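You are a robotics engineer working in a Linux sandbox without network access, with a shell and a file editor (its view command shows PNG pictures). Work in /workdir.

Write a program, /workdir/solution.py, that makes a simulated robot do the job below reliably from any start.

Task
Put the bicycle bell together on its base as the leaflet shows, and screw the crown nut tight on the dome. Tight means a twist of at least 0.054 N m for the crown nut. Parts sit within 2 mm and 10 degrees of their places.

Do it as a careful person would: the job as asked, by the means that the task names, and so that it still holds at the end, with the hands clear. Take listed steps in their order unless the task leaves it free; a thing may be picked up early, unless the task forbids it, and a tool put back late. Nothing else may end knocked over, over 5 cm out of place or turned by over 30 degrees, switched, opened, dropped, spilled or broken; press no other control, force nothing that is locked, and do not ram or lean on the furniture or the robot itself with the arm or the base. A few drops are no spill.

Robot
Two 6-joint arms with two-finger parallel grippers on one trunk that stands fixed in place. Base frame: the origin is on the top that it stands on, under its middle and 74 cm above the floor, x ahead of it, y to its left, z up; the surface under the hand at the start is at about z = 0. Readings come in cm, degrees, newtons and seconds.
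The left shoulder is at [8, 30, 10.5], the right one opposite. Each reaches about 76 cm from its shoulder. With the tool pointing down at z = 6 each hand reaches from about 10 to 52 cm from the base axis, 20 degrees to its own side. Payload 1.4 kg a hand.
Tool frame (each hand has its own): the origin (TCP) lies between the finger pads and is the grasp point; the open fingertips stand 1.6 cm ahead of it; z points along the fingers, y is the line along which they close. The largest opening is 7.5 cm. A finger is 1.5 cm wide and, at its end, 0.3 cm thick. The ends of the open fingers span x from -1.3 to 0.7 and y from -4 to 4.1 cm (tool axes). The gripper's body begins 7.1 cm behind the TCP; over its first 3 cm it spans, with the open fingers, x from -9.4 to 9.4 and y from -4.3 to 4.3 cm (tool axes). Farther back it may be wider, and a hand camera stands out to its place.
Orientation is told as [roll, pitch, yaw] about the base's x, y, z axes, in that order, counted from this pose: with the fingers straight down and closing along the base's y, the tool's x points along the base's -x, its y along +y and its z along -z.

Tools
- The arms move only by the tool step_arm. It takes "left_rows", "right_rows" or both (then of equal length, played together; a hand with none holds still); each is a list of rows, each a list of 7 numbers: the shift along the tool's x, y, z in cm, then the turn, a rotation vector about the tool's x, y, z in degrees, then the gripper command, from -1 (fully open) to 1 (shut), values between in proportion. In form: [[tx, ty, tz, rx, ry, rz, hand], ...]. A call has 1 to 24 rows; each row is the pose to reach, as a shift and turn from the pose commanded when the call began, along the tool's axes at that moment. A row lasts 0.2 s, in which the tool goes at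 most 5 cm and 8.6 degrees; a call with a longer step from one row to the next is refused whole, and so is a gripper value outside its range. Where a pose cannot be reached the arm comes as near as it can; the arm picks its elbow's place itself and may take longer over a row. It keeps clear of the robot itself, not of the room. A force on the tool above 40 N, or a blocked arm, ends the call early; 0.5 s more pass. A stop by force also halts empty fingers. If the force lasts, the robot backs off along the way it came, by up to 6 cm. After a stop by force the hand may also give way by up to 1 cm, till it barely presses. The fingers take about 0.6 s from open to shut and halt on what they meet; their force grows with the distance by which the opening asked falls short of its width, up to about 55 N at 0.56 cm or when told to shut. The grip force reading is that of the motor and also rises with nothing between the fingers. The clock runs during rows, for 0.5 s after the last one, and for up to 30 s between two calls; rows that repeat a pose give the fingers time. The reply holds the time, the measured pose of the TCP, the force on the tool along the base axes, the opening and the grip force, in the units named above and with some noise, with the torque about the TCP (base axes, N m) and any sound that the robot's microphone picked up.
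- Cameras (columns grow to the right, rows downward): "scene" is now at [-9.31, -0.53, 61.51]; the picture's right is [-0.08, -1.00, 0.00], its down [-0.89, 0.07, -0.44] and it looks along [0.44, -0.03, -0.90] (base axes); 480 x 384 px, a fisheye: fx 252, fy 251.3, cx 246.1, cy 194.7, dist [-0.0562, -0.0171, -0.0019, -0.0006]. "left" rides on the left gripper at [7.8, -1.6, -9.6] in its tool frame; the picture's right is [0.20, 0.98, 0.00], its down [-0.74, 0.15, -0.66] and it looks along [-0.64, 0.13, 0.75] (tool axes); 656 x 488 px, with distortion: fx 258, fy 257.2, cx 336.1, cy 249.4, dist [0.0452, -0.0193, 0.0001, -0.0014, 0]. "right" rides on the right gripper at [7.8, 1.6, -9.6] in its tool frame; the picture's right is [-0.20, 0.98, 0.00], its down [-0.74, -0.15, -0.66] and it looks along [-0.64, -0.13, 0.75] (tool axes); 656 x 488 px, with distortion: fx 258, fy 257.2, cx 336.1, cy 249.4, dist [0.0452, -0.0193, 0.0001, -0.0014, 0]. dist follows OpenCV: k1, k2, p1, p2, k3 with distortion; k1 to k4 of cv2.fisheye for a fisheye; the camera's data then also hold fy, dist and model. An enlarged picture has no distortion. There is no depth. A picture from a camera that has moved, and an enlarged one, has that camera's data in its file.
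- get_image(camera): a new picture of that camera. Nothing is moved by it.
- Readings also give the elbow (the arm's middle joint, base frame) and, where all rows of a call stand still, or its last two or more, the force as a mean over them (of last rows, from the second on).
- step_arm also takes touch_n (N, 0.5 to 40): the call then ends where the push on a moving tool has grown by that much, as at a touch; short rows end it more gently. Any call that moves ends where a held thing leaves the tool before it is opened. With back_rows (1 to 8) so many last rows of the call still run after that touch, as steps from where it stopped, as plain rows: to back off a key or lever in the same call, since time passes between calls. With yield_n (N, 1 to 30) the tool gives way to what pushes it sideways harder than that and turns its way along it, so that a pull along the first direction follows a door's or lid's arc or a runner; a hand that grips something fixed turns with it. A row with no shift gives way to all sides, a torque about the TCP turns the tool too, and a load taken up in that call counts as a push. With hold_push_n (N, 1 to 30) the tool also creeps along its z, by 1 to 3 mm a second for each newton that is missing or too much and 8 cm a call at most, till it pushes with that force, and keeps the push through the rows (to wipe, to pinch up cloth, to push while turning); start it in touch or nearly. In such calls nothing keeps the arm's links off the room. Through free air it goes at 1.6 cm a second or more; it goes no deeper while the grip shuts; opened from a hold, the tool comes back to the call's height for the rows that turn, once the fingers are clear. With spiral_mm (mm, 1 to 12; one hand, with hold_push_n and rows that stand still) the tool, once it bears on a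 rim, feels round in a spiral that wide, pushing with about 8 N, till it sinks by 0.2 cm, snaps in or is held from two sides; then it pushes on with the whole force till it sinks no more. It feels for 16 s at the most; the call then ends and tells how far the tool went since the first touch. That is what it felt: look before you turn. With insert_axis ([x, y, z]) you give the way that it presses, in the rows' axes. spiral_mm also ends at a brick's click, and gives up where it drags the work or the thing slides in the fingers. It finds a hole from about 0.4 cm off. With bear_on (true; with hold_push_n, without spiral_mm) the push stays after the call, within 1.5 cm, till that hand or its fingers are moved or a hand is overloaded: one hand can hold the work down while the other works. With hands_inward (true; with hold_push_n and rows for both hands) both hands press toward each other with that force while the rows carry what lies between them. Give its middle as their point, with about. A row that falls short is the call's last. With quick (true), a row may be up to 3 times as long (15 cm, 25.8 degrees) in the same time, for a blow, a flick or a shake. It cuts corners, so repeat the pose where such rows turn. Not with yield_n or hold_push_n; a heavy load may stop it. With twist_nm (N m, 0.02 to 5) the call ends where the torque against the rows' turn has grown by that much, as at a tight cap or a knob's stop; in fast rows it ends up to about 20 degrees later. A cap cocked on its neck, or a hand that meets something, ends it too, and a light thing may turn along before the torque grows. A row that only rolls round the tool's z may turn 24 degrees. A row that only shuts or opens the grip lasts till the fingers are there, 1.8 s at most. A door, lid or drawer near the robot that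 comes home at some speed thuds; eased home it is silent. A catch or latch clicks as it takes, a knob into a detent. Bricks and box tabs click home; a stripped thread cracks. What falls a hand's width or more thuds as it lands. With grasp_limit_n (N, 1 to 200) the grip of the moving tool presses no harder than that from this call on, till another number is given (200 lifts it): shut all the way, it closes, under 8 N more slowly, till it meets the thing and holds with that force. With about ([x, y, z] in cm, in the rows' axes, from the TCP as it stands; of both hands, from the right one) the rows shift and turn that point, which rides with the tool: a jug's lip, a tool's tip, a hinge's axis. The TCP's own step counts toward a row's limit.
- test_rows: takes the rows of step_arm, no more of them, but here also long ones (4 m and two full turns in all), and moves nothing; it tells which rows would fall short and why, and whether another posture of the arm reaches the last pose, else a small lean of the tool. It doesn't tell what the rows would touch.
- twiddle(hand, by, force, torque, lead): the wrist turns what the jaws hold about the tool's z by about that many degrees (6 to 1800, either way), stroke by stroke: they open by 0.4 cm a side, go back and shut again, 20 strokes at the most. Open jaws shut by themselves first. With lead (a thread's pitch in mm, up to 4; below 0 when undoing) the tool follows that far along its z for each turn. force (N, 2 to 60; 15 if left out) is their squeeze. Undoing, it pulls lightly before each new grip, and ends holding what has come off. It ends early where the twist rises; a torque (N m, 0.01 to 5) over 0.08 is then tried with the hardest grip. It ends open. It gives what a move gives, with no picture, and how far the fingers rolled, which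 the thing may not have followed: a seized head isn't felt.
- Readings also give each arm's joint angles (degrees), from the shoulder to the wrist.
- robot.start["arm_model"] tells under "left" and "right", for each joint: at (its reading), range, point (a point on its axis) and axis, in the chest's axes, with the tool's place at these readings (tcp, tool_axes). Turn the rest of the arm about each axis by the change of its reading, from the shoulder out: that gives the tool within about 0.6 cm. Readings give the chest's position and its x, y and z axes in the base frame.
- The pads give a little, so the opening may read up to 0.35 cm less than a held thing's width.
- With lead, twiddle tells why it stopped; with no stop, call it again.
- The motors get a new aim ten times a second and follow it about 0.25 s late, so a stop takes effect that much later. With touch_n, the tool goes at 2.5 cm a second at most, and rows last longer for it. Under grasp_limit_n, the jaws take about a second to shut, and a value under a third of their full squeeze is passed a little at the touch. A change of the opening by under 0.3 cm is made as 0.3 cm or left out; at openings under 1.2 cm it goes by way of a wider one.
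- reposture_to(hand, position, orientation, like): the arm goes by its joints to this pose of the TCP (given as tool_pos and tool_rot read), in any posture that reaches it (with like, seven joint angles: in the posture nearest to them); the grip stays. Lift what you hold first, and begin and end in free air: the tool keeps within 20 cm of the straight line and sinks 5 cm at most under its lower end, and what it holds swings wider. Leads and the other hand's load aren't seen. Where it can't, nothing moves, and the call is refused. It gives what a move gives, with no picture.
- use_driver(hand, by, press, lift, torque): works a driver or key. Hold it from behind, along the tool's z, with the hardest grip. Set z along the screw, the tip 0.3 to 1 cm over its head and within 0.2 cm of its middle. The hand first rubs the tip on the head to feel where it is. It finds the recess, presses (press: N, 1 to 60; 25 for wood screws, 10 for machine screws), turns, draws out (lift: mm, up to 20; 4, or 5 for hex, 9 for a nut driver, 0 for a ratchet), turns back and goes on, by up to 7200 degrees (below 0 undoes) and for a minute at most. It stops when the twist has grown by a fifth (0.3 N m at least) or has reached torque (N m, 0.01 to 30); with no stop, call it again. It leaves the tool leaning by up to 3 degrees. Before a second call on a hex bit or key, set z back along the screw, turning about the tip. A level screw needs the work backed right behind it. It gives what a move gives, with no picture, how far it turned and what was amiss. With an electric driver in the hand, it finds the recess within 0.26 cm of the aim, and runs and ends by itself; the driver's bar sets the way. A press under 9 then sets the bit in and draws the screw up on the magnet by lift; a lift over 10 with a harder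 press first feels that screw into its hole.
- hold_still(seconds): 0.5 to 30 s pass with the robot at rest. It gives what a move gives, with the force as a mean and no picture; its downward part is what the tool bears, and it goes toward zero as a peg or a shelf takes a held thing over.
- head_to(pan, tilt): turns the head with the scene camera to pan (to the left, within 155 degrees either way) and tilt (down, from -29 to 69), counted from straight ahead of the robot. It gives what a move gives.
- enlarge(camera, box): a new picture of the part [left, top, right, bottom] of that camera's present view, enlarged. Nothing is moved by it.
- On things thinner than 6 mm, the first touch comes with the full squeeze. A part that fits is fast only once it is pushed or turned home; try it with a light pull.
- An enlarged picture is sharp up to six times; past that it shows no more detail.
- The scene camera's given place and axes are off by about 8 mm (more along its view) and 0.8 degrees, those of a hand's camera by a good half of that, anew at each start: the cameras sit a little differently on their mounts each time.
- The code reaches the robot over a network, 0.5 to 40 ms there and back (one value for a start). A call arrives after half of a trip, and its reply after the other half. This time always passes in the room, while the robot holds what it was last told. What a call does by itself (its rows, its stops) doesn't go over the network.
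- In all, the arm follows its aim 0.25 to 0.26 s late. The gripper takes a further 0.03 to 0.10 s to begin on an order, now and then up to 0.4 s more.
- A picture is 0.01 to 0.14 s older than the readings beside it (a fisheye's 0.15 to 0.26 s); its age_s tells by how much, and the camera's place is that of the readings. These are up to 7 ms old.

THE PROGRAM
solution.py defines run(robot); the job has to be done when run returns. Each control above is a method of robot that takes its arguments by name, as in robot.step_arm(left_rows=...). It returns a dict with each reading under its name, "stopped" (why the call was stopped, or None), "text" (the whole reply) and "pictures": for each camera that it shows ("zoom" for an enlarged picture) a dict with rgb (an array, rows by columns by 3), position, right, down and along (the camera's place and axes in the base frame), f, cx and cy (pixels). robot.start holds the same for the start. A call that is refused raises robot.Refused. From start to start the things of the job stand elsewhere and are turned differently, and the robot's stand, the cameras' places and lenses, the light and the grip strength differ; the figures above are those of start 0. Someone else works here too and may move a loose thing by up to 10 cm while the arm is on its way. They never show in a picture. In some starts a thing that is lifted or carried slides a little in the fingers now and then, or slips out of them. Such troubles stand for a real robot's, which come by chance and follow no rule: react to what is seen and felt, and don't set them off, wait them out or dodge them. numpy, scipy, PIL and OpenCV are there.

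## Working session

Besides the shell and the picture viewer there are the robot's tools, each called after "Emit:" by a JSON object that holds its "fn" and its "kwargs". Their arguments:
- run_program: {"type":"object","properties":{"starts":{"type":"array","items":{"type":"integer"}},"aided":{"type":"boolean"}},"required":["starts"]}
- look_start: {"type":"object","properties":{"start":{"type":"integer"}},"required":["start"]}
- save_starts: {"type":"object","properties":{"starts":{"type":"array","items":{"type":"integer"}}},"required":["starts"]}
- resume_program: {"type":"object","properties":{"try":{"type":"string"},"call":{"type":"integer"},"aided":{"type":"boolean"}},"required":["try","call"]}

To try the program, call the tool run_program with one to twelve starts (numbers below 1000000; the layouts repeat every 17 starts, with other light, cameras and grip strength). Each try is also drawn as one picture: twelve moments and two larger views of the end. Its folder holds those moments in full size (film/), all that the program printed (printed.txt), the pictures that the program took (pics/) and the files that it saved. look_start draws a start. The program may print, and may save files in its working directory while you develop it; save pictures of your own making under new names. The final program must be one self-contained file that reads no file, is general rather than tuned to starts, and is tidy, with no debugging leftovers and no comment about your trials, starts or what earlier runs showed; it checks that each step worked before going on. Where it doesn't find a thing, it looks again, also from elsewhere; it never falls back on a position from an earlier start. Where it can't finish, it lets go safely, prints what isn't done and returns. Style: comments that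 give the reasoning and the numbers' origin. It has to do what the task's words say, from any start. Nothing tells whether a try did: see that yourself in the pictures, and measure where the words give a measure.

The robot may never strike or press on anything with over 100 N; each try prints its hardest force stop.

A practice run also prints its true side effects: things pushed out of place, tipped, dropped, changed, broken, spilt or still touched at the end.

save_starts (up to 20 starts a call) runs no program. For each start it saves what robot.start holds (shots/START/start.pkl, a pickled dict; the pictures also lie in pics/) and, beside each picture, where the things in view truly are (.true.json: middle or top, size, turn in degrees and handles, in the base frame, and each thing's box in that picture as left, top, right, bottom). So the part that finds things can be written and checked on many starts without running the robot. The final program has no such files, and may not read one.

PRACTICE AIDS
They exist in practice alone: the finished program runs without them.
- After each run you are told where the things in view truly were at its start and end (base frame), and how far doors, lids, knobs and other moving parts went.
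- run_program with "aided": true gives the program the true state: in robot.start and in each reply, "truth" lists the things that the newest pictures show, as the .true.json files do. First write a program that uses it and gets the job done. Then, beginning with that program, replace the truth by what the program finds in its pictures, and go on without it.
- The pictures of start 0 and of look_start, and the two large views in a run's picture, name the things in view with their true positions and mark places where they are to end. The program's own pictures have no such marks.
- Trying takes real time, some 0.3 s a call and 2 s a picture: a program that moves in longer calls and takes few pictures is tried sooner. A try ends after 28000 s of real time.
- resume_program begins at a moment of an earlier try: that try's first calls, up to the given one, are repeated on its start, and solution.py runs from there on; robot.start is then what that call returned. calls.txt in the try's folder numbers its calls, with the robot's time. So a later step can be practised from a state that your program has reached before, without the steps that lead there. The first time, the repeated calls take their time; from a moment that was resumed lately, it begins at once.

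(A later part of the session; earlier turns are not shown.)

```bash
cd /workdir; cat src/40_arm.py src/50_room.py
```

```text
# ----------------------------------------------------------------------------------------------
# The arms: their kinematics, what their readings get wrong, and their moves.
# ----------------------------------------------------------------------------------------------

class Trouble(Exception):
    """A step didn't work out."""


class NoWay(Trouble):
    """A hand can't get somewhere, and hasn't tried."""


class Lost(Trouble):
    """A part is nowhere to be seen."""


class Chain:
    """An arm's joints as robot.start gives them. Its methods work on many poses at once."""

    def __init__(self, start, side):
        model, chest = start["arm_model"][side], pose(start["chest position"], np.transpose(start["chest axes"]))
        self.used = used = norm(model["axis"], axis=1) > 0.5
        self.rest, self.limits = np.array(model["at"])[used], np.array(model["range"])[used]
        self.points = apply(chest, np.array(model["point"])[used])
        self.axes = unit(np.array(model["axis"])[used] @ chest[:3, :3].T)
        self.tool = chest @ pose(model["tcp"], Rotation.from_matrix(np.transpose(model["tool_axes"])).as_matrix())
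        self.crosses = np.cross(np.eye(3), self.axes[:, None])

    def forward(self, angles):
        """The tool's poses, and a point on each joint's axis and that axis."""
        turns = np.radians(np.atleast_2d(angles) - self.rest)[..., None, None]
        spins = np.eye(3) + np.sin(turns) * self.crosses + (1 - np.cos(turns)) * (self.crosses @ self.crosses)
        T, points, axes = np.tile(np.eye(4), (len(turns), 1, 1)), [], []
        for spin, point, axis in zip(spins.swapaxes(0, 1), self.points, self.axes):
            points.append(T[:, :3, :3] @ point + T[:, :3, 3])
            axes.append(T[:, :3, :3] @ axis)
            T[:, :3, :3] = T[:, :3, :3] @ spin
            T[:, :3, 3] = points[-1] - T[:, :3, :3] @ point
        return T @ self.tool, np.stack(points, 1), np.stack(axes, 1)

    def guess(self, poses):
        """The first and the last joint are nearly upright, so they follow the bearing and the yaw."""
        angles = np.tile(self.rest, (len(poses), 1))
        swing = np.degrees(np.arctan2(*(poses[:, :2, 3] - self.points[0, :2]).T[::-1]))
        angles[:, 0] += swing
        angles[:, -1] += wrap(swing - yaw_of(poses @ inv(self.tool)))
        return angles

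    def inverse(self, poses, near=None):
        """Joint angles in the posture of the start, by Newton's method; NaN where there are none."""
        poses = np.reshape(poses, (-1, 4, 4))
        angles, busy = self.guess(poses) if near is None else near.copy(), np.arange(len(poses))
        for _ in range(25):
            T, points, axes = self.forward(angles[busy])
            turn = Rotation.from_matrix(poses[busy, :3, :3] @ T[:, :3, :3].swapaxes(1, 2)).as_rotvec()
            miss = np.c_[poses[busy, :3, 3] - T[:, :3, 3], 10 * turn]
            J = np.concatenate([np.cross(axes, T[:, None, :3, 3] - points), 10 * axes], 2)
            step = np.linalg.solve(J @ J.swapaxes(1, 2) + 1e-3 * np.eye(6), J @ miss[..., None])[..., 0]
            angles[busy] += np.degrees(step * 0.4 / np.maximum(np.abs(step).max(1, keepdims=True), 0.4))
            busy = busy[norm(miss, axis=1) > 1e-2]
            if not len(busy):
                break
        angles[busy] = np.nan
        return self.rest + wrap(angles - self.rest)

    def leeway(self, angles):
        """The degrees that the tightest joint has left."""
        return np.nan_to_num(np.minimum(angles - self.limits[:, 0], self.limits[:, 1] - angles).min(-1), nan=-99)


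class Arm:
    """One arm. Poses given to it and told by it are true ones, unless they are called readings or aims.

    The readings' errors are learnt by a Kalman filter from every sight of the bell's base. Its state
    holds an offset for each joint, a shift and turn of the whole arm, one of the hand, and the play
    of the joints, which is forgotten as the arm moves. With their spreads as below, that tells the
    hand's place to about 0.5 mm and 0.15 degrees.
    """

    SPREAD = np.array([0.5, 0.5, 0.7, 3.0, 1.5, 2.0, 2.0, 1.5, 0.3, 0.8, 0.6, 2.0,
                       0.1, 0.1, 0.2, 0.4, 0.4, 0.4, 0.06, 0.06, 0.04, 0.15, 0.15, 0.15])
    PLAY = slice(18, 24)

    def __init__(self, robot, side):
        self.robot, self.side, self.chain = robot, side, Chain(robot.start, side)
        self.state, self.covariance = np.zeros(24), np.diag(self.SPREAD ** 2)
        self.lens, self.cast = robot.start["pictures"][side], np.zeros(2)
        self.outward = np.sign(self.chain.points[0, 1])
        self.angles = None
        self.read(robot.start)
        self.aim, self.opening = self.reading, 7.5
        self.mount = inv(self.reading) @ camera_pose(self.lens)

    def read(self, reply):
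        turn = Rotation.from_euler("xyz", reply[self.side + "_tool_rot"], degrees=True).as_matrix()
        self.reading = pose(reply[self.side + "_tool_pos"], turn @ FINGERS_DOWN)
        self.width, self.force = reply[self.side + "_gripper_width"], np.array(reply[self.side + "_ft_force"])
        self.twist = -self.reading[:3, 2] @ reply[self.side + "_ft_torque"]
        # The pose is told more finely than the joints' angles are.
        coarse = np.array([reply[self.side + "_joint angles"]], float)[:, self.chain.used]
        before, self.angles = self.angles, self.chain.inverse(self.reading, coarse)[0]
        if before is not None:
            kept = np.ones(24)
            kept[self.PLAY] = np.exp(-norm(self.angles - before) / 8.0)
            self.state *= kept
            self.covariance = self.covariance * np.outer(kept, kept) + np.diag(self.SPREAD ** 2 * (1 - kept ** 2))

    def ends(self, state):
        """The errors of the whole arm and of the hand, as poses."""
        shoulder = self.chain.points[0]
        return (pose(shoulder + state[6:9] + state[18:21], state[9:12]) @ pose(-shoulder),
                pose(state[12:15], state[15:18] + state[21:24]))

    def poses_at(self, angles, state=None):
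        state = self.state if state is None else state
        whole, hand = self.ends(state)
        return whole @ self.chain.forward(angles + state[:6])[0] @ hand

    def angles_for(self, poses):
        whole, hand = self.ends(self.state)
        return self.chain.inverse(inv(whole) @ np.array(poses) @ inv(hand)) - self.state[:6]

    def leeway(self, angles):
        """The degrees that the tightest joint has left: its motor, and its link, which is known 1 degree less well."""
        leeway = self.chain.leeway(angles)
        k = np.nonzero(leeway > 0)[0]
        if len(k):
            links = self.chain.inverse(self.poses_at(angles[k]), angles[k])
            leeway[k] = np.minimum(leeway[k], self.chain.leeway(links) - 1.0)
        return leeway

    @property
    def tool(self):
        return self.poses_at(self.angles)[0]

    def solid(self, angles=None):
        """The hand and, roughly, the links."""
        angles = self.angles if angles is None else angles
        joints = self.chain.forward(angles)[1][0]
        solid = (fingers(self.width) + block(*BODY[0]) + block(*BODY[1])).at(self.poses_at(angles)[0])
        for start, end in zip(joints[:4], joints[1:5]):
            solid += tube(start, end, ARM_RADIUS)
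        return solid.mute()

    def doubt(self, shift, yaw):
        """Allows for the base, which poses are counted from, to have moved on the table by about that much."""
        self.covariance[[6, 7, 11], [6, 7, 11]] += np.square([shift, shift, yaw])

    def learn(self, T, fit):
        """Takes in that a thing whose pose is T seemed to be at fit.T."""
        seen = inv(self.tool) @ fit.T
        for _ in range(2):
            def miss(state):
                return offset(T, self.poses_at(self.angles, state)[0] @ seen)
            H = np.stack([miss(self.state + step) - miss(self.state) for step in np.eye(24) * 0.01], 1) / 0.01
            gain = self.covariance @ H.T @ inv(H @ self.covariance @ H.T + 2 * fit.covariance)
            self.state = self.state - gain @ miss(self.state)
            self.covariance = self.covariance - gain @ H @ self.covariance

    def look(self, point, span):
        picture = enlarged(self.robot, self.side, self.lens, self.tool @ self.mount, self.cast, point, span)
        if picture is None:
            raise Trouble(f"{np.round(point)} is out of the {self.side} camera's view")
        return picture

    def wide_view(self):
        data = self.robot.enlarge(camera=self.side, box=[0, 0, *self.lens["rgb"].shape[1::-1]])["pictures"]["zoom"]
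        return Picture(data, self.tool @ self.mount, self.cast)

    def aim_for(self, T):
        aim = self.chain.forward(self.angles_for(T))[0][0]
        if np.isnan(aim).any():
            raise NoWay(f"the {self.side} hand can't reach {np.round(T[:3, 3], 1)}")
        return aim

    def send(self, control, aims, **options):
        """Hands aims to one of the robot's controls, as rows."""
        grip, rows, turn = float(np.clip(1 - self.opening / 3.75, -1, 1)), [], np.zeros(3)
        for aim in aims:
            way = offset(self.aim, aim)
            # Past 180 degrees the turn has to go on growing, or the robot takes it the other way round.
            turn = min(way[3:], way[3:] - 360 * unit(way[3:]), key=lambda option: norm(option - turn))
            rows.append([*map(float, way[:3]), *map(float, turn), grip])
        try:
            return control(**{self.side + "_rows": rows}, **options)
        except self.robot.Refused as refusal:
            raise Trouble(f"a move was refused: {refusal}") from None

    def shortfall(self, aims):
        """The robot's own word on why the arm wouldn't get through the aims; empty if it would."""
        text = self.send(self.robot.test_rows, aims[::-(len(aims) // 24 + 1)][::-1])["text"]
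        note("oracle", text)
        return text if "fall short" in text else ""

    def play(self, aims, opening=None, **options):
        """Sends the motors through the aims, one a row."""
        self.opening = self.opening if opening is None else opening
        for first in range(0, len(aims), 24):
            reply = self.send(self.robot.step_arm, aims[first:first + 24], **options)
            self.read(reply)
            self.aim = aims[first:first + 24][-1]
            if reply["stopped"] or "out of reach" in reply["text"]:
                note("stopped", reply["text"])
                self.aim = self.reading
                raise Trouble(f"the {self.side} hand stopped short ({reply['stopped'] or 'out of reach'})")

    def path(self, corners, pace=3.0):
        """Aims that lead straight, in joint angles, from corner to corner, by about `pace` cm a row at the most."""
        aims, here = [], self.chain.inverse(self.aim, self.angles[None])[0]
        for corner in corners:
            fine = self.chain.forward(np.linspace(here, corner, 9))[0]
            steps = np.array([offset(a, b) for a, b in zip(fine, fine[1:])])
            # A row may go 5 cm and 8.6 degrees; 2 degrees count as 1 cm.
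            rows = int(8 * max(norm(steps[:, :3], axis=1).max(), norm(steps[:, 3:], axis=1).max() / 2) / pace) + 1
            aims += list(self.chain.forward(np.linspace(here, corner, rows + 1)[1:])[0])
            here = corner
        return aims + aims[-1:]

    def swing(self, aims):
        """A move through free air, where the hand comes to rest within 0.2 cm and 0.8 degrees of its aim.

        If it is a little further off, the robot has trimmed the aim; if it is much further, it has met something.
        """
        self.play(aims)
        lag = offset(self.reading, self.aim)
        note("lag", lag)
        if norm(lag[:3]) > 2.0:
            self.aim = self.reading
            raise Trouble(f"the {self.side} hand was held up on its way")
        self.aim = self.reading @ pose(np.clip(lag[:3], -0.2, 0.2), np.clip(lag[3:], -0.8, 0.8))

    def glide(self, aim, pace=2.0):
        """A short move to an aim, straight in the room."""
        way = offset(self.aim, aim)
        rows = int(max(norm(way[:3]), norm(way[3:]) / 2) / pace) + 1
        self.play([self.aim @ pose(way[:3] * k / rows, way[3:] * k / rows) for k in range(1, rows + 1)] + [aim])

    def nudge(self, shift, turn=(0, 0, 0), pivot=None, pace=2.0):
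        """Moves the hand by so much, along and about the room's axes.

        The hand's lag behind its aim is kept, as friction needs it, but no more of it than makes about
        6 N: the arm gives 1 mm for 2 N downward and for 0.7 N sideways.
        """
        tool, lag = self.tool, self.aim[:3, 3] - self.reading[:3, 3]
        goal = shifted(swung(tool, tool[:3, 3] if pivot is None else pivot, turn), shift)
        aim = self.aim_for(goal) @ inv(self.reading) @ self.aim
        self.glide(shifted(aim, np.clip(lag, (-0.6, -0.6, -0.3), (0.6, 0.6, 1.5)) - lag), pace)

    def settle(self, T, point, tolerance=0.03, pace=2.0):
        """Moves until the tool's `point` is where pose T has it; friction leaves each move about 1 mm off."""
        for attempt in range(6):
            here = apply(self.tool, point)
            miss, turn = apply(T, point) - here, rotvec(T[:3, :3] @ self.tool[:3, :3].T)
            if norm(miss) < tolerance and norm(turn) < 0.6:
                break
            self.nudge(miss * (1.0 if attempt == 0 else 0.7), turn * (norm(turn) > 0.4), here, pace)

    @property
    def pressing(self):
        """Whether something holds the hand above its aim; friction alone does so by up to 0.17 cm."""
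        return self.reading[2, 3] - self.aim[2, 3] > 0.22

    def ease(self):
        """Takes the load off fingertips that bear on something. Else one of them sticks, and shutting moves the hand."""
        if self.pressing:
            self.glide(shifted(self.reading, 0.14 * UP))

    def open_to(self, opening):
        self.play([self.aim] * 3, min(opening, 7.5))

    def grasp(self, force):
        self.play([self.aim] * 3, 0.0, grasp_limit_n=force)


# ----------------------------------------------------------------------------------------------
# What stands in the way, and how far a hand keeps from it.
# ----------------------------------------------------------------------------------------------


def outside(*beyond):
    """The distance from a convex body, given how far a point lies beyond each of its faces."""
    beyond = np.stack(beyond)
    return np.sqrt((np.maximum(beyond, 0) ** 2).sum(0)) + np.minimum(beyond.max(0), 0)


def box_gap(points, low, high):
    return outside(*np.moveaxis(np.maximum(low - points, points - high), -1, 0))


def hand_gap(points, narrow, wide, slot=3.0):
    """The distance of points, in the tool's axes, from a hand whose fingers move between two openings.

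    Only what comes no deeper than `slot` between the fingers counts as clear of them.
    """
    x, y, z = np.moveaxis(points, -1, 0)
    back, inner, outer = (np.interp(z, FINGER[:, 0], FINGER[:, k]) for k in (1, 2, 3))
    # The fingers' ends are said to reach x = 0.7; the factors allow for the slant of the back and outer faces.
    finger = outside(z - TIP, FINGER[0, 0] - z, x - 0.7, 0.75 * (back - x), 0.95 * (np.abs(y) - wide / 2 - outer),
                     np.minimum(narrow / 2 + inner - np.abs(y), z - TIP + slot))
    return np.minimum(finger, np.minimum(*(box_gap(points, *box) for box in BODY.astype(points.dtype))))


def hand_corners(tools, wide):
    """The corners of the fingers and of the gripper's body, for each pose."""
    ends = np.array([(x, y * side, z) for z, back, _, y in FINGER[[1, -3, -2, -1]] for x in (back, FRONT) for side in (1, -1)])
    ends = ends + np.broadcast_to(wide, len(tools))[:, None, None] * np.sign(ends) * (0, 0.5, 0)
    body = np.broadcast_to([corner for box in BODY for corner in product(*box.T)], (len(tools), 16, 3))
    corners = np.concatenate([ends, body], 1)
    # What lies far from the fingertips is less closely known, and counts as 0.5 cm lower.
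    return corners @ tools[:, :3, :3].swapaxes(1, 2) + tools[:, None, :3, 3] - 0.5 * (corners[..., 2:] < -3) * UP


def in_axes_of(poses, points):
    return ((points - poses[:, None, :3, 3]) @ poses[:, :3, :3]).astype(np.float32)


def link_gaps(arm, angles, points):
    """How far the forearm and wrist keep from the points, for each set of joint angles."""
    joints = arm.chain.forward(angles)[1]
    spots = np.concatenate([joints[:, 2:5], (joints[:, 2:3] + joints[:, 3:4]) / 2], 1)
    return cKDTree(thinned(points, 1.5)).query(spots)[0].min(1) - ARM_RADIUS


class Room:
    """The things around the hands, each as a cloud of points."""

    def __init__(self):
        self.clouds = {"mast": MAST.dots(1.0)}
        self.board = self.bell = None

    def floor(self, points, inset=0.0):
        """The height of the board or the table under each point."""
        on_board = (np.abs(apply(inv(self.board), points)[..., :2]) < BOARD_HALF - inset).all(-1)
        return np.where(on_board, BOARD_TOP - TABLE_TOP, 0.0)

    def bearer(self, points, inset=0.0):
        """The same, with the board's pegs and the base's plinth."""
        heights, on_board = self.floor(points, inset), apply(inv(self.board), points)[..., :2]
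        for x, y, radius, top in PEGS:
            heights += top * (norm(on_board - (x, y), axis=-1) < radius - inset / 6)
        on_plinth = (np.abs(apply(inv(self.bell), points)[..., :2]) < PLINTH[:2] - inset).all(-1)
        return np.where(on_plinth, PLINTH[2] - TABLE_TOP, heights)

    def grounded(self, part, T, eye):
        """The pose, slid along the line of sight to the nearest place where something bears the part.

        One picture tells little about distance. Things count as 0.3 cm smaller than they are, so that a
        part which lies against them isn't taken to lie on them.
        """
        shifts = np.outer(np.arange(-2.0, 2.0, 0.04), unit(apply(T, part.middle) - eye))
        points = apply(T, part.dots[::2]) + shifts[:, None]
        free = (points[..., 2] - self.bearer(points, 0.3)).min(1)
        borne = shifts[(free >= 0) & (free < 0.04)]
        return shifted(T, borne[norm(borne, axis=1).argmin()]) if len(borne) else T

    def leanings(self, part, T):
        """The turns from pose T that let the part's centre sink the lowest, there or 0.6 cm to any side; and none."""
        centre = apply(T, part.dots.mean(0))
        turns = np.array([(*turn, 0) for lean in range(4, 37, 3) for turn in circle(lean)] + [(0, 0, 0)])
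        dots = (apply(T, thinned(part.dots, 0.25)) - centre) @ Rotation.from_rotvec(-turns, degrees=True).as_matrix()
        found = [turns[-1]]
        for shift in np.r_[[(0, 0)], circle(0.3, n=6), circle(0.6, n=6)]:
            heights = (self.bearer(dots + centre + np.r_[shift, 0]) - dots[..., 2]).max(1)
            if norm(turns[heights.argmin()] - found, axis=1).min() > 6:
                found.append(turns[heights.argmin()])
        return found

    def cloud(self, without=None):
        return np.concatenate([points for name, points in self.clouds.items() if name != without])

    def headroom(self, tools, wide):
        """How far the hand's lowest corner is above the floor, for each pose."""
        corners = hand_corners(tools, wide)
        return (corners[..., 2] - self.floor(corners)).min(1)

    def gaps(self, tools, narrow, wide, without=None):
        """For poses that lie close together, how far the fingers keep from all things; the body keeps 0.5 cm more."""
        tips = tools[:, :3, 3] + TIP * tools[:, :3, 2]
        points = self.cloud(without)
        points = points[points[:, 2] > tips[:, 2].min() - 1.0]
        far = norm(points - tips.mean(0), axis=1)
        points = np.concatenate([points[far < 4.5], thinned(points[far < 24], 0.8)])
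        narrow, wide = (np.broadcast_to(w, len(tools))[:, None].astype(np.float32) for w in (narrow, wide))
        gaps = []
        for k in range(0, len(tools), 50):
            seen = in_axes_of(tools[k:k + 50], points)
            gap = hand_gap(seen, narrow[k:k + 50], wide[k:k + 50]) - np.clip(-0.25 * (seen[..., 2] + 3), 0, 0.5)
            gaps.append(gap.min(1, initial=9.0))
        return np.concatenate(gaps)

    def clearance(self, arm, angles, load=None):
        """The least distance of hand, load and arm from all things, for each set of joint angles."""
        tools = arm.poses_at(angles)
        gaps = np.minimum(self.headroom(tools, arm.width), link_gaps(arm, angles, self.cloud()))
        points = thinned(self.cloud(load and load.part.name), 0.5)
        for k, tool in enumerate(tools):
            seen = apply(inv(tool), points[norm(points - tool[:3, 3], axis=1) < 23])
            gaps[k] = hand_gap(seen, arm.width, max(arm.width, arm.opening)).min(initial=gaps[k])
            if load:
                dots = load.part.dots
                gaps[k] = box_gap(apply(inv(load.held), seen), dots.min(0), dots.max(0)).min(initial=gaps[k])
        return gaps

    def path_gap(self, arm, corners, load=None):
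        """By how much straight lines in joint angles keep further from all things than the 1.2 cm they should."""
        angles = np.concatenate([np.linspace(a, b, int(np.abs(b - a).max() / 1.5) + 3)
                                 for a, b in zip(corners, corners[1:])])
        gaps = self.clearance(arm, angles, load)
        # Where the path begins or ends close to something, it only has to come no closer.
        way = np.r_[0, np.cumsum(norm(np.diff(arm.poses_at(angles)[:, :3, 3], axis=0), axis=1))]
        wanted = np.minimum(1.2, np.minimum(gaps[0] - 0.15 + 0.2 * way, gaps[-1] - 0.15 + 0.2 * (way[-1] - way)))
        return (gaps - wanted).min()
```

```bash
cd /workdir; cat src/55_plan.py
```

```text
# ----------------------------------------------------------------------------------------------
# Choosing a hand, a grip and a way.
# ----------------------------------------------------------------------------------------------

MOST_LEAN = 43.0  # beyond that, the gripper's body comes lower than its fingertips


class Hold:
    """A way to hold a part: `held` is its pose in the tool's axes, `start` and `goal` are its poses before and after.

    `play` is how much wider than the part the fingers are as they come down around it.
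    """

    def __init__(self, arm, part, grip, start, goal, merit):
        self.arm, self.part, self.start, self.goal, self.merit = arm, part, start, goal, merit
        self.held, self.width, self.play = inv(part.grips[grip]), part.widths[grip], TAKE_PLAY

    @property
    def tool(self):
        """The tool's pose for taking the part."""
        return self.start @ inv(self.held)

    @property
    def place(self):
        return self.arm.tool @ self.held

    @property
    def firm(self):
        """Whether the opening is that of the part; the pads give by about 0.1 cm."""
        return abs(self.arm.width + 0.1 - self.width) < 0.32

    def found_at(self, T):
        """Takes in a new sight of the part: the hand follows its place and heading, but not the less certain lean."""
        spot = apply(inv(self.held), TIP * UP)
        before, now = apply(self.start, spot), apply(T, spot)
        tool = shifted(swung(self.tool, before, rotvec(T @ inv(self.start)) * UP), now - before)
        self.start, self.held = T, inv(tool) @ T


def rate_tools(room, arm, part, tools, widths, play, lift, most_lean=MOST_LEAN, slack=0.0):
    """How good each pose of the tool is for taking or leaving the part; -inf where it can't be had.

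    The hand has to reach that pose and one `lift` above it. With `slack`, the fingers may brush things.
    """
    merits, lean = np.full(len(tools), -np.inf), angle_between(tools[:, :3, 2], -UP)
    k = np.nonzero(lean < most_lean)[0]
    k = k[room.headroom(tools[k], widths[k] + play) > 0.03 - slack]
    if not len(k):
        return merits
    angles = arm.angles_for(tools[k])
    leeway = np.minimum(arm.leeway(angles), arm.leeway(arm.angles_for(shifted(tools[k], UP * lift))))
    k, angles, leeway = (values[leeway > 1.5] for values in (k, angles, leeway))
    if not len(k):
        return merits
    # The fingertips may come close to what lies below them, but should keep off what lies beside them.
    low, beside, above = (room.gaps(shifted(tools[k], UP * h), widths[k], widths[k] + play, part.name)
                          for h in (0, 0.25, 1.2))
    low, beside = np.minimum(low, room.headroom(tools[k], widths[k] + play)), np.minimum(beside, above)
    merit = 4.0 * (np.minimum(beside, 0.25) + np.minimum(low, 0)) + 0.04 * np.minimum(leeway, 12) - 0.015 * lean[k]
    # The wrist should have room left to roll either way.
    merit -= 0.01 * np.maximum(np.abs(angles[:, -1] - arm.chain.limits[-1].mean()) - 70, 0)
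    # The hand's own camera should see its fingertips.
    sightlines = np.linspace(TIP * UP, arm.mount[:3, 3], 14)[3:] @ tools[k, :3, :3].swapaxes(1, 2) + tools[k, None, :3, 3]
    merit -= 1.5 * (cKDTree(room.cloud(part.name)).query(sightlines)[0].min(1) < 0.5)
    free = (np.minimum(low, beside - 0.02) > 0.02 - slack) & (link_gaps(arm, angles, room.cloud()) > 0)
    merits[k] = np.where(free, merit, -np.inf)
    return merits


def rate_grips(room, arm, part, poses, usable, play, lift, slack=0.0):
    """The same for each usable grip of the part, in each of its poses."""
    merits = np.full((len(part.grips), len(poses)), -np.inf)
    tools = (poses[None] @ part.grips[usable, None]).reshape(-1, 4, 4)
    widths = np.repeat(part.widths[usable], len(poses))
    merits[usable] = rate_tools(room, arm, part, tools, widths, play, lift, slack=slack).reshape(-1, len(poses))
    return merits


class Picks:
    """All the ways in which the hands can take a part from where it lies."""

    def __init__(self, room, arms, part, start, play=TAKE_PLAY, slack=0.0):
        self.room, self.part, self.starts, self.play = room, part, start @ part.spins, play
        usable = np.ones(len(part.grips), bool)
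        self.merits = {arm: rate_grips(room, arm, part, self.starts, usable, play, 1.5, slack) for arm in arms}
        self.shunned = {arm: np.zeros(self.merits[arm].shape, bool) for arm in arms}

    def shun(self, arm, tool, for_good=False):
        """Makes the ways within 1.5 cm and 25 degrees of one that has failed count less; the second time, not at all."""
        D = inv(tool) @ self.starts[None] @ self.part.grips[:, None]
        like = (norm(D[..., :3, 3], axis=-1) < 1.5) & (np.einsum("...ii", D) > 2 + 2 * np.cos(np.radians(25)))
        self.merits[arm][like] -= np.where(self.shunned[arm][like] | for_good, np.inf, 1.0)
        self.shunned[arm] |= like

    def best(self, holds):
        """The best of the holds, with as much play as there is room for; or None."""
        hold = max((hold for hold in holds if hold.merit > -np.inf), key=lambda hold: hold.merit, default=None)
        if hold:
            plays = np.linspace(self.play, 1.4, 4)
            tools, wide = np.array([shifted(hold.tool, 0.25 * UP)] * 4), hold.width + plays
            gaps = np.minimum(self.room.gaps(tools, hold.width, wide, self.part.name), self.room.headroom(tools, wide))
            hold.play = plays[gaps >= min(gaps[0], 0.25)].max()
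        return hold

    def for_goal(self, goal, lift, usable=True):
        """The best way to bring the part to that pose with one grip, or None."""
        part, goals, holds = self.part, goal @ self.part.spins, []
        for arm, taking in self.merits.items():
            putting = rate_grips(self.room, arm, part, goals, (taking.max(1) > -np.inf) & usable, RELEASE_PLAY, lift)
            # With the fingers closing along x, the other hand's camera sees between them from the side.
            putting += 0.3 * np.abs(part.grips[:, :3, 1] @ goals[:, 0, :3].T)
            merits = taking.max(1) + putting.max(1) - part.flaws
            k = merits.argmax()
            holds.append(Hold(arm, part, k, self.starts[taking[k].argmax()], goals[putting[k].argmax()], merits[k]))
        return self.best(holds)

    def for_turning(self):
        """The best way to take the part so as to lay it down again, upright or nearer to that; or None."""
        holds, lean = [], angle_between(self.part.grips[:, :3, 2], -UP)
        for arm, taking in self.merits.items():
            merits = taking.max(1) - self.part.flaws - 0.01 * lean - 0.1 * np.maximum(lean - MOST_LEAN, 0)
            k = merits.argmax()
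            holds.append(Hold(arm, self.part, k, self.starts[taking[k].argmax()], None, merits[k]))
        return self.best(holds)


def free_spots(room, part):
    """Up to four level places with room around them, near the middle of both hands' reach."""
    spots = np.array(list(product(np.arange(16, 40, 2.0), np.arange(-24, 25, 2.0), [0.0])))
    around = spots[:, None] + at_height(circle(part.size / 2 + 1.5, n=8), 0)
    floors = room.floor(around)
    spots[:, 2] = floors[:, 0]
    things = room.cloud(part.name)
    free = cKDTree(things[things[:, 2] < 12, :2]).query(spots[:, :2])[0] - part.size / 2
    merits = np.where((np.ptp(floors, axis=1) == 0) & (free > 1.5), np.minimum(free, 5), -np.inf)
    # The gripper's body, which passes at about the base's height, needs 12 cm around the post to turn freely.
    merits += 0.5 * np.minimum(norm((spots - room.bell[:3, 3])[:, :2], axis=1), 12) - 0.2 * norm(spots[:, :2] - (28, 0), axis=1)
    chosen = []
    while len(chosen) < 4 and merits.max() > -np.inf:
        chosen.append(spots[merits.argmax()])
        merits[norm(spots - chosen[-1], axis=1) < 7] = -np.inf
    return chosen


def put_downs(room, hold):
    """Poses of the tool for laying a held part down, as upright as the hand can turn it. The best one comes first."""
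    arm, part, tool = hold.arm, hold.part, inv(hold.held)
    # Over the last 25 degrees a part falls upright by itself. If more are left, the hand leans further,
    # which lets the part drop by up to 4 cm; it then tips onto another face.
    lean = angle_between(tool[:3, 2], -UP)
    most = 37.0 if lean < 37 + 25 else 55.0
    tool = pose(turn=unit(turn_between(tool[:3, 2], -UP)) * max(lean - most, 0)) @ tool
    dots = apply(tool @ hold.held, part.dots)
    low = min(dots[:, 2].min(), hand_corners(tool[None], hold.width + RELEASE_PLAY)[..., 2].min())
    tool = shifted(tool, -np.r_[dots.mean(0)[:2], low - 0.15])
    tools = np.array([level(*spot, yaw) @ tool for spot in free_spots(room, part) for yaw in range(0, 360, 20)])
    merits = np.concatenate([rate_tools(room, arm, part, batch, np.full(18, hold.width), RELEASE_PLAY, 1.5, most + 1)
                             for batch in tools.reshape(-1, 18, 4, 4)] or [[]])
    return [tools[k] for k in np.argsort(-merits, kind="stable") if merits[k] > -np.inf]


def within_reach(arm, T):
    """Joint angles for the pose, leaning the fingers outward about their tips as far as the wrist's limit asks."""
    tip = apply(T, TIP * UP)
    axis = unit(np.cross(tip - arm.chain.points[0], UP))
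    angles = arm.angles_for([pose(tip, axis * lean) @ pose(-tip) @ T for lean in np.arange(0, 40, 1.5)])
    good = arm.leeway(angles) > 1.0
    if not good.any():
        raise NoWay(f"the {arm.side} hand can't reach {np.round(tip, 1)}")
    return angles[good.argmax()]


def raised(arm, angles, height):
    """The posture with the shoulder turned up until the TCP is at that height; that never hits the wrist's limit."""
    options = angles - np.outer(np.arange(0, 60, 1.0), np.eye(6)[1])
    high = arm.poses_at(options)[:, 2, 3] >= height
    return options[high.argmax() if high.any() else -1]


def free_ways(room, arm, goal, load=None):
    """Free ways to the goal posture, as corners in joint angles: straight, or over and before the things between."""
    here = arm.angles
    if room.path_gap(arm, [here, goal], load) > 0:
        yield [goal]
    for aside, back, height in product((0, 3), (0, 5, 12), (7, 10, 13, 16, 20)):
        ends, tops = [], []
        try:
            for T in arm.poses_at([here, goal]):
                # A hand under the cup or the lever has to move aside as it rises.
                T = shifted(T, UP * np.clip(height - T[2, 3], 0, 7) + aside * unit((T - room.bell)[:3, 3] * (1, 1, 0)))
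                # The leaflet stands behind everything else, so a way nearer to the robot passes it.
                nearer = (-np.clip(T[0, 3] - 22, 0, back), 0, 0)
                ends.append(within_reach(arm, T))
                tops.append(raised(arm, within_reach(arm, shifted(T, nearer)), height))
        except NoWay:
            continue
        way = [ends[0], *tops, ends[1], goal]
        if room.path_gap(arm, [here] + way, load) > 0:
            yield way
```

```bash
cd /workdir; sed -n 1,270p src/58_place.py
```

```text
# ----------------------------------------------------------------------------------------------
# Keeping track of where things are.
# ----------------------------------------------------------------------------------------------

def note(*words): pass


class Head:
    """The scene camera; `camera` is the best guess of its pose."""

    def __init__(self, robot):
        self.robot, self.lens, self.camera, self.cast = robot, None, None, np.zeros(2)

    def turn(self, pan, tilt):
        self.robot.head_to(pan=pan, tilt=tilt)
        self.lens = self.robot.get_image(camera="scene")["pictures"]["scene"]
        self.camera = camera_pose(self.lens)

    def look(self, point, span):
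        return enlarged(self.robot, "scene", self.lens, self.camera, self.cast, point, span)

    def overview(self):
        place, along = self.camera[:3, 3], self.camera[:3, 2]
        return self.look(place - along * place[2] / along[2], 32)


class Workplace:
    """The table as the cameras show it, and the hands' ways over it. All poses count from the base as first seen."""

    def __init__(self, robot):
        self.robot, self.room, self.parts, self.head = robot, Room(), kit(), Head(robot)
        self.arms = [Arm(robot, side) for side in ("left", "right")]
        self.bell, self.leaflet = None, None
        self.places, self.fitted = {}, []  # each part's last known pose; the parts that are in
        self.looks = {part: [] for part in self.parts}  # the directions from which each part has been inspected

    def other(self, arm):
        return self.arms[1 - self.arms.index(arm)]

    def set_bell(self, T):
        for part in self.fitted:
            self.set_place(part, T @ inv(self.bell) @ self.places[part])
        self.bell = self.room.bell = T
        dots = BASE.dots(0.12)
        self.room.clouds["base"] = apply(T, np.r_[dots[dots[:, 2] > -0.3], thinned(dots, 0.4)])

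    def set_place(self, part, T):
        self.places[part] = T
        self.room.clouds[part.name] = apply(T, part.dots)

    def claim(self, part, T):
        """Notes a part that has been seen from close by; another that was taken to be there is somewhere else."""
        for other in self.kin(part):
            if other in self.places and norm((self.places[other] - T)[:2, 3]) < 1.2:
                self.forget(other)
        self.set_place(part, T)

    def forget(self, part):
        self.places.pop(part, None)
        self.room.clouds.pop(part.name, None)

    def in_cup(self, point):
        x, y, z = apply(inv(self.bell), point)
        return np.hypot(x, y) < 4.5 and z > -1.0

    def kin(self, part):
        """The parts still to go in that are of this one's colour, and so may be mistaken for it; itself among them."""
        return [other for other in self.parts if other.colour is part.colour and other not in self.fitted or other is part]

    def loose_screens(self, near, without, reach=8.0):
        """The fingers, and the parts near a place, but for those named."""
        solid = fingers(self.arms[0].width).at(self.arms[0].tool) + fingers(self.arms[1].width).at(self.arms[1].tool)
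        for part, T in self.places.items():
            if part not in without and norm(T[:3, 3] - near) < reach:
                solid += part.solid.at(T)
        return solid

    def screens(self, near, *without):
        """What may hide a part at that place from a hand's camera."""
        solid = self.loose_screens(near, without) + BASE.at(self.bell)
        return solid if self.room.floor(near) else solid + SLAB.at(self.room.board)

    def all_screens(self, *without):
        solid = self.loose_screens(self.bell[:3, 3], without, np.inf) + BASE.at(self.bell)
        return solid if self.leaflet is None else solid + LEAFLET.at(self.leaflet)

    def landmark(self, broad):
        """What the cameras go by, in the base's frame: the base and, if `broad`, also the board, the lever and the dome."""
        solid = BASE + BOARD.at(inv(self.bell) @ self.room.board) if broad else BASE
        for part in self.fitted:
            shape = part.solid.at(inv(self.bell) @ self.places[part])
            solid += shape if broad and part in (self.parts[0], self.parts[-2]) else shape.mute()
        return solid

    def arm_screens(self):
        return self.arms[0].solid() + self.arms[1].solid()

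    # ---- moving about

    def travel(self, arm, goal, load=None):
        """Takes the first free way that the robot, which knows its own body best, has nothing against."""
        self.room.clouds["other arm"] = self.other(arm).solid().dots(1.5)
        try:
            paths = map(arm.path, islice(free_ways(self.room, arm, goal, load), 5))
            aims = next((aims for aims in paths if not arm.shortfall(aims)), None)
        finally:
            del self.room.clouds["other arm"]
        if aims is None:
            raise NoWay(f"the {arm.side} hand has no free way")
        arm.swing(aims)

    def park(self, arm):
        """Draws the hand back to beside its shoulder, where it hides nothing from the head."""
        home = arm.chain.inverse(hand_pose((24, 40 * arm.outward, 14)))[0]
        if np.abs(arm.angles - home).max() > 3:
            self.travel(arm, home)

    def viewpoints(self, arm, targets, offsets, screens, shunned):
        """Postures from which the hand's camera sees the targets, as (merit, joint angles, direction of view).

        The targets' middle is at one of the offsets in the tool's axes; the shunned directions count less.
        """
        point = targets.mean(0)
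        tools = np.array([hand_pose(point, yaw, pitch) @ pose(np.negative(spot))
                          for spot, pitch, yaw in product(offsets, (-8, -22, -36), range(-180, 180, 15))])
        tools = tools[angle_between(point - (tools @ arm.mount)[:, :3, 3], -UP) < 78]
        angles = arm.angles_for(tools)
        tools, angles = (values[arm.leeway(angles) > 2.5] for values in (tools, angles))
        if not len(tools):
            return []
        gaps = self.room.clearance(arm, angles)
        found = []
        for camera, posture, gap in zip((tools @ arm.mount)[gaps > 1.5], angles[gaps > 1.5], gaps[gaps > 1.5]):
            ray = point - camera[:3, 3]
            novelty = min([60.0] + [angle_between(ray, other) for other in shunned])
            merit = 3 * in_sight(camera, targets, screens).mean() + 0.1 * min(gap, 4) + 0.015 * novelty - 0.04 * norm(ray)
            # Steep views show most; the hand should look in from its own side, and not move further than it must.
            merit += -0.01 * angle_between(ray, -UP) - 0.3 * arm.outward * unit(ray)[1] - 0.002 * norm(posture - arm.angles)
            found.append((merit, posture, ray))
        return found

    def go_and_look(self, options):
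        """Takes up the best of the viewpoints, given as (merit, joint angles, direction, arm), that has a free way."""
        for _, posture, ray, arm in sorted(options, key=lambda option: -option[0])[:6]:
            try:
                arm.opening = 7.5
                self.travel(arm, posture)
                return arm, ray
            except NoWay:
                continue
        raise NoWay("no hand finds a place to look from")

    # ---- the base, and what the arms learn from it

    def find_base(self):
        """The base's pose as the head sees it, and the picture; its blue plinth is about 8 cm across."""
        wide, screens, best = self.head.overview(), self.arm_screens(), Fit(None)
        for _, pixel in patches(wide, BLUE, 8.0, screens)[:8]:
            x, y, _ = wide.ground(pixel, 3.0)
            # The base bears out some 3/4 of its edges; the leaflet's drawings of it, up to 1/2.
            picture = self.head.look((x, y, 3.0), 14) if best.support < 0.68 else None
            if picture is not None:
                guesses = [level(x, y, -TABLE_TOP, yaw) for yaw in range(-90, 91, 10)]
                fit = search([picture], BASE, guesses, flat(5), (2, 2, 1, 0.8, 0.8, 5), screens, rough=True)[0]
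                note("find base", "", fit, guesses[9], [picture], BASE, screens)
                fit.pictures, best = [picture], max(best, fit, key=lambda fit: fit.support)
        if best.support < 0.58:
            raise Trouble("the bell's base isn't to be seen")
        return best.T, best.pictures[0]

    def find_origin(self):
        """Where the head sees the foot of its own mast. The camera's errors put that up to 3 cm from the origin."""
        picture = self.head.look(4 * UP, 9)
        fit = search([picture], MAST, [np.eye(4)], flat(4), (2, 2, 0.7, 0.01, 0.01, 0.01))[0] if picture else Fit(None)
        note("origin", fit.support, picture and fit.T[:3, 3])
        return fit.T[:3, 3] * (1, 1, 0) if fit.support > 0.6 else np.zeros(3)

    def find_kit(self):
        """Finds base, board and leaflet. Base and board stand level on the table, which corrects the camera's pose."""
        base, close = self.find_base()
        wide, screens = self.head.overview(), self.arm_screens() + BASE.at(base)
        guesses = [base @ level(0, 0, 0, yaw) for yaw in range(-30, 31, 5)]
        board = search([wide], BOARD, guesses, flat(8), (2, 2, 0.3, 0.3, 0.3, 3), screens)[0]
        if board.support < 0.55:
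            raise Trouble("the board isn't to be seen")
        both = refine([close, wide], BASE + BOARD.at(inv(base) @ board.T), base, (2, 2, 1, 0.8, 0.8, 1))
        note("board", board.support, both, base, [wide], BOARD, screens)
        bell = level(*both.T[:2, 3], -TABLE_TOP, yaw_of(both.T))
        self.head.camera = bell @ inv(both.T) @ self.head.camera
        origin = self.find_origin()
        self.set_bell(shifted(bell, -origin))
        wide.camera = close.camera = self.head.camera = shifted(self.head.camera, -origin)
        board = refine([close, wide], BOARD, self.bell @ inv(base) @ board.T, (1, 1, 1, 1, 1, 2), screens).T
        self.room.board = level(*board[:2, 3], -TABLE_TOP, yaw_of(board))
        pegs = BOARD.dots(0.25)
        self.room.clouds["pegs"] = apply(self.room.board, pegs[pegs[:, 2] > BOARD_TOP + 0.1])
        self.head.cast = colour_cast(close, self.room.board)

        # The leaflet stands somewhere behind the board and about faces the robot.
        guesses = [level(self.bell[0, 3] + 20, self.bell[1, 3], 0, yaw) for yaw in range(-30, 31, 4)]
        guesses = [shifted(T, (dx, dy, 0)) for T in guesses for dx in (-6, 6) for dy in (-10, 10)]
        fit = search([wide], LEAFLET, guesses, np.diag((6, 10, 0))[:2], (3, 3, 0.2, 0.3, 1, 3), screens, tries=6)[0]
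        note("leaflet", "", fit, guesses[0], [wide], LEAFLET, screens)
        if fit.support < 0.65:
            raise Trouble("the leaflet, which the hands must keep clear of, isn't to be seen")
        self.leaflet = fit.T
        self.room.clouds["leaflet"] = apply(fit.T, LEAFLET.dots(1.0))

    def find_fingers(self, arm):
        """Learns where the camera sits on the hand, from the fingers in its picture."""
        arm.open_to(4.9)
        tool = arm.tool
        picture = arm.look(apply(tool, 0.6 * UP), 3.6)
        axes = picture.camera[:3, :3].T
        guesses = [shifted(tool, axes[2] * depth) for depth in (0, -0.6, 0.6, -1.2, 1.2)]
        fit = search([picture], fingers(arm.width), guesses, 1.5 * axes[:2], (0.5, 0.5, 0.5, 0.4, 0.15, 0.4))[0]
        note("fingers", arm.side, fit, tool, [picture], fingers(arm.width), None)
        if fit.support > 0.55:
            arm.mount = inv(fit.T) @ picture.camera
        return fit.support > 0.55

    def sight(self, arm, height=0.5, span=3.6, unsure=False, broad=False):
        """A picture of the base whose camera is placed by the base in it; the arm learns from it."""
        picture = arm.look(apply(self.bell, height * UP), span)
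        landmark, screens, fit = self.landmark(False), self.loose_screens(self.bell[:3, 3], self.fitted), Fit(self.bell)
        if broad:
            # The dome leaves too few of the base's edges to search by, so the arm has to be near the truth already.
            self.orient(arm)
            picture.camera, landmark = arm.tool @ arm.mount, self.landmark(True)
            fit = refine([picture], landmark, self.bell, (0.2, 0.2, 0.2, 0.4, 0.4, 0.4), screens, reaches=(12, 6, 3))
        elif not unsure:
            fit = search([picture], landmark, [self.bell], flat(0.5), (0.3, 0.3, 0.3, 0.5, 0.5, 0.5), screens, tries=1)[0]
        if fit.support < 0.65:
            # Readings may be 6 degrees off at first, which makes 4 cm; once learnt, the joints' play leaves 1.5 cm.
            guesses = [self.bell @ level(0, 0, z, yaw) for yaw in ((0, -5, 5) if unsure else (0,)) for z in (0, -1, 1)]
            wider = search([picture], landmark, guesses, flat(4.0 if unsure else 1.5), (2, 2, 2, 6, 6, 6), screens)[0]
            fit = fit.unless(refine([picture], landmark, wider.T, (2, 2, 2, 6, 6, 6), screens, reaches=(5, 3)))
        note("base", arm.side, fit, self.bell, [picture], landmark, screens, arm)
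        if fit.support < 0.58:
            raise Trouble(f"the {arm.side} camera doesn't find the base where it was")
        arm.learn(self.bell, fit)
        picture.camera = self.bell @ inv(fit.T) @ picture.camera
        return picture

    def orient(self, arm):
        """Lets the arm learn from whatever its camera sees of board and base, wherever it is."""
        picture, T = arm.wide_view(), pose(apply(arm.tool, TIP * UP))
        landmark = (self.landmark(True).at(self.bell) + LEAFLET.at(self.leaflet).mute()).at(inv(T))
        screens = self.loose_screens(T[:3, 3], self.fitted, np.inf) + PALM.at(arm.tool) + self.other(arm).solid()
        fit = refine([picture], landmark, T, (0.3, 0.3, 0.3, 0.6, 0.6, 0.6), screens, reaches=(10, 5, 3), count=300)
        miss = offset(T, fit.T)
        note("orient", arm.side, fit, T)
        # The arm is seldom off by half as much as this; a fit that is has taken one edge for another.
        if fit.support > 0.7 and fit.count > 80 and norm(miss[:3]) < 0.6 and norm(miss[3:]) < 1.4:
            # The board's edges are a little rounded, which limits what they can tell.
            fit.covariance += np.diag(np.square([0.02, 0.02, 0.02, 0.06, 0.06, 0.06]))
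            arm.learn(T, fit)

    def calibrate(self, arm):
        """Looks at the base from several sides, which shows what the arm's readings get wrong."""
        views = []
        for x, y, z, yaw, pitch in ((-4, 12, 17, -45, -20), (-9, 4, 16, 0, -15), (0, 10, 16, -90, -15), (-4, 5, 14, -30, -5),
                                    (-6, 8, 17, -20, -20), (-2, 14, 15, -70, -15)):
            T = hand_pose(self.bell[:3, 3] * (1, 1, 0) + (x, arm.outward * y, z), arm.outward * yaw, pitch)
            try:
                posture = within_reach(arm, T)
                if self.room.clearance(arm, posture[None])[0] < 1.0:
                    continue
```

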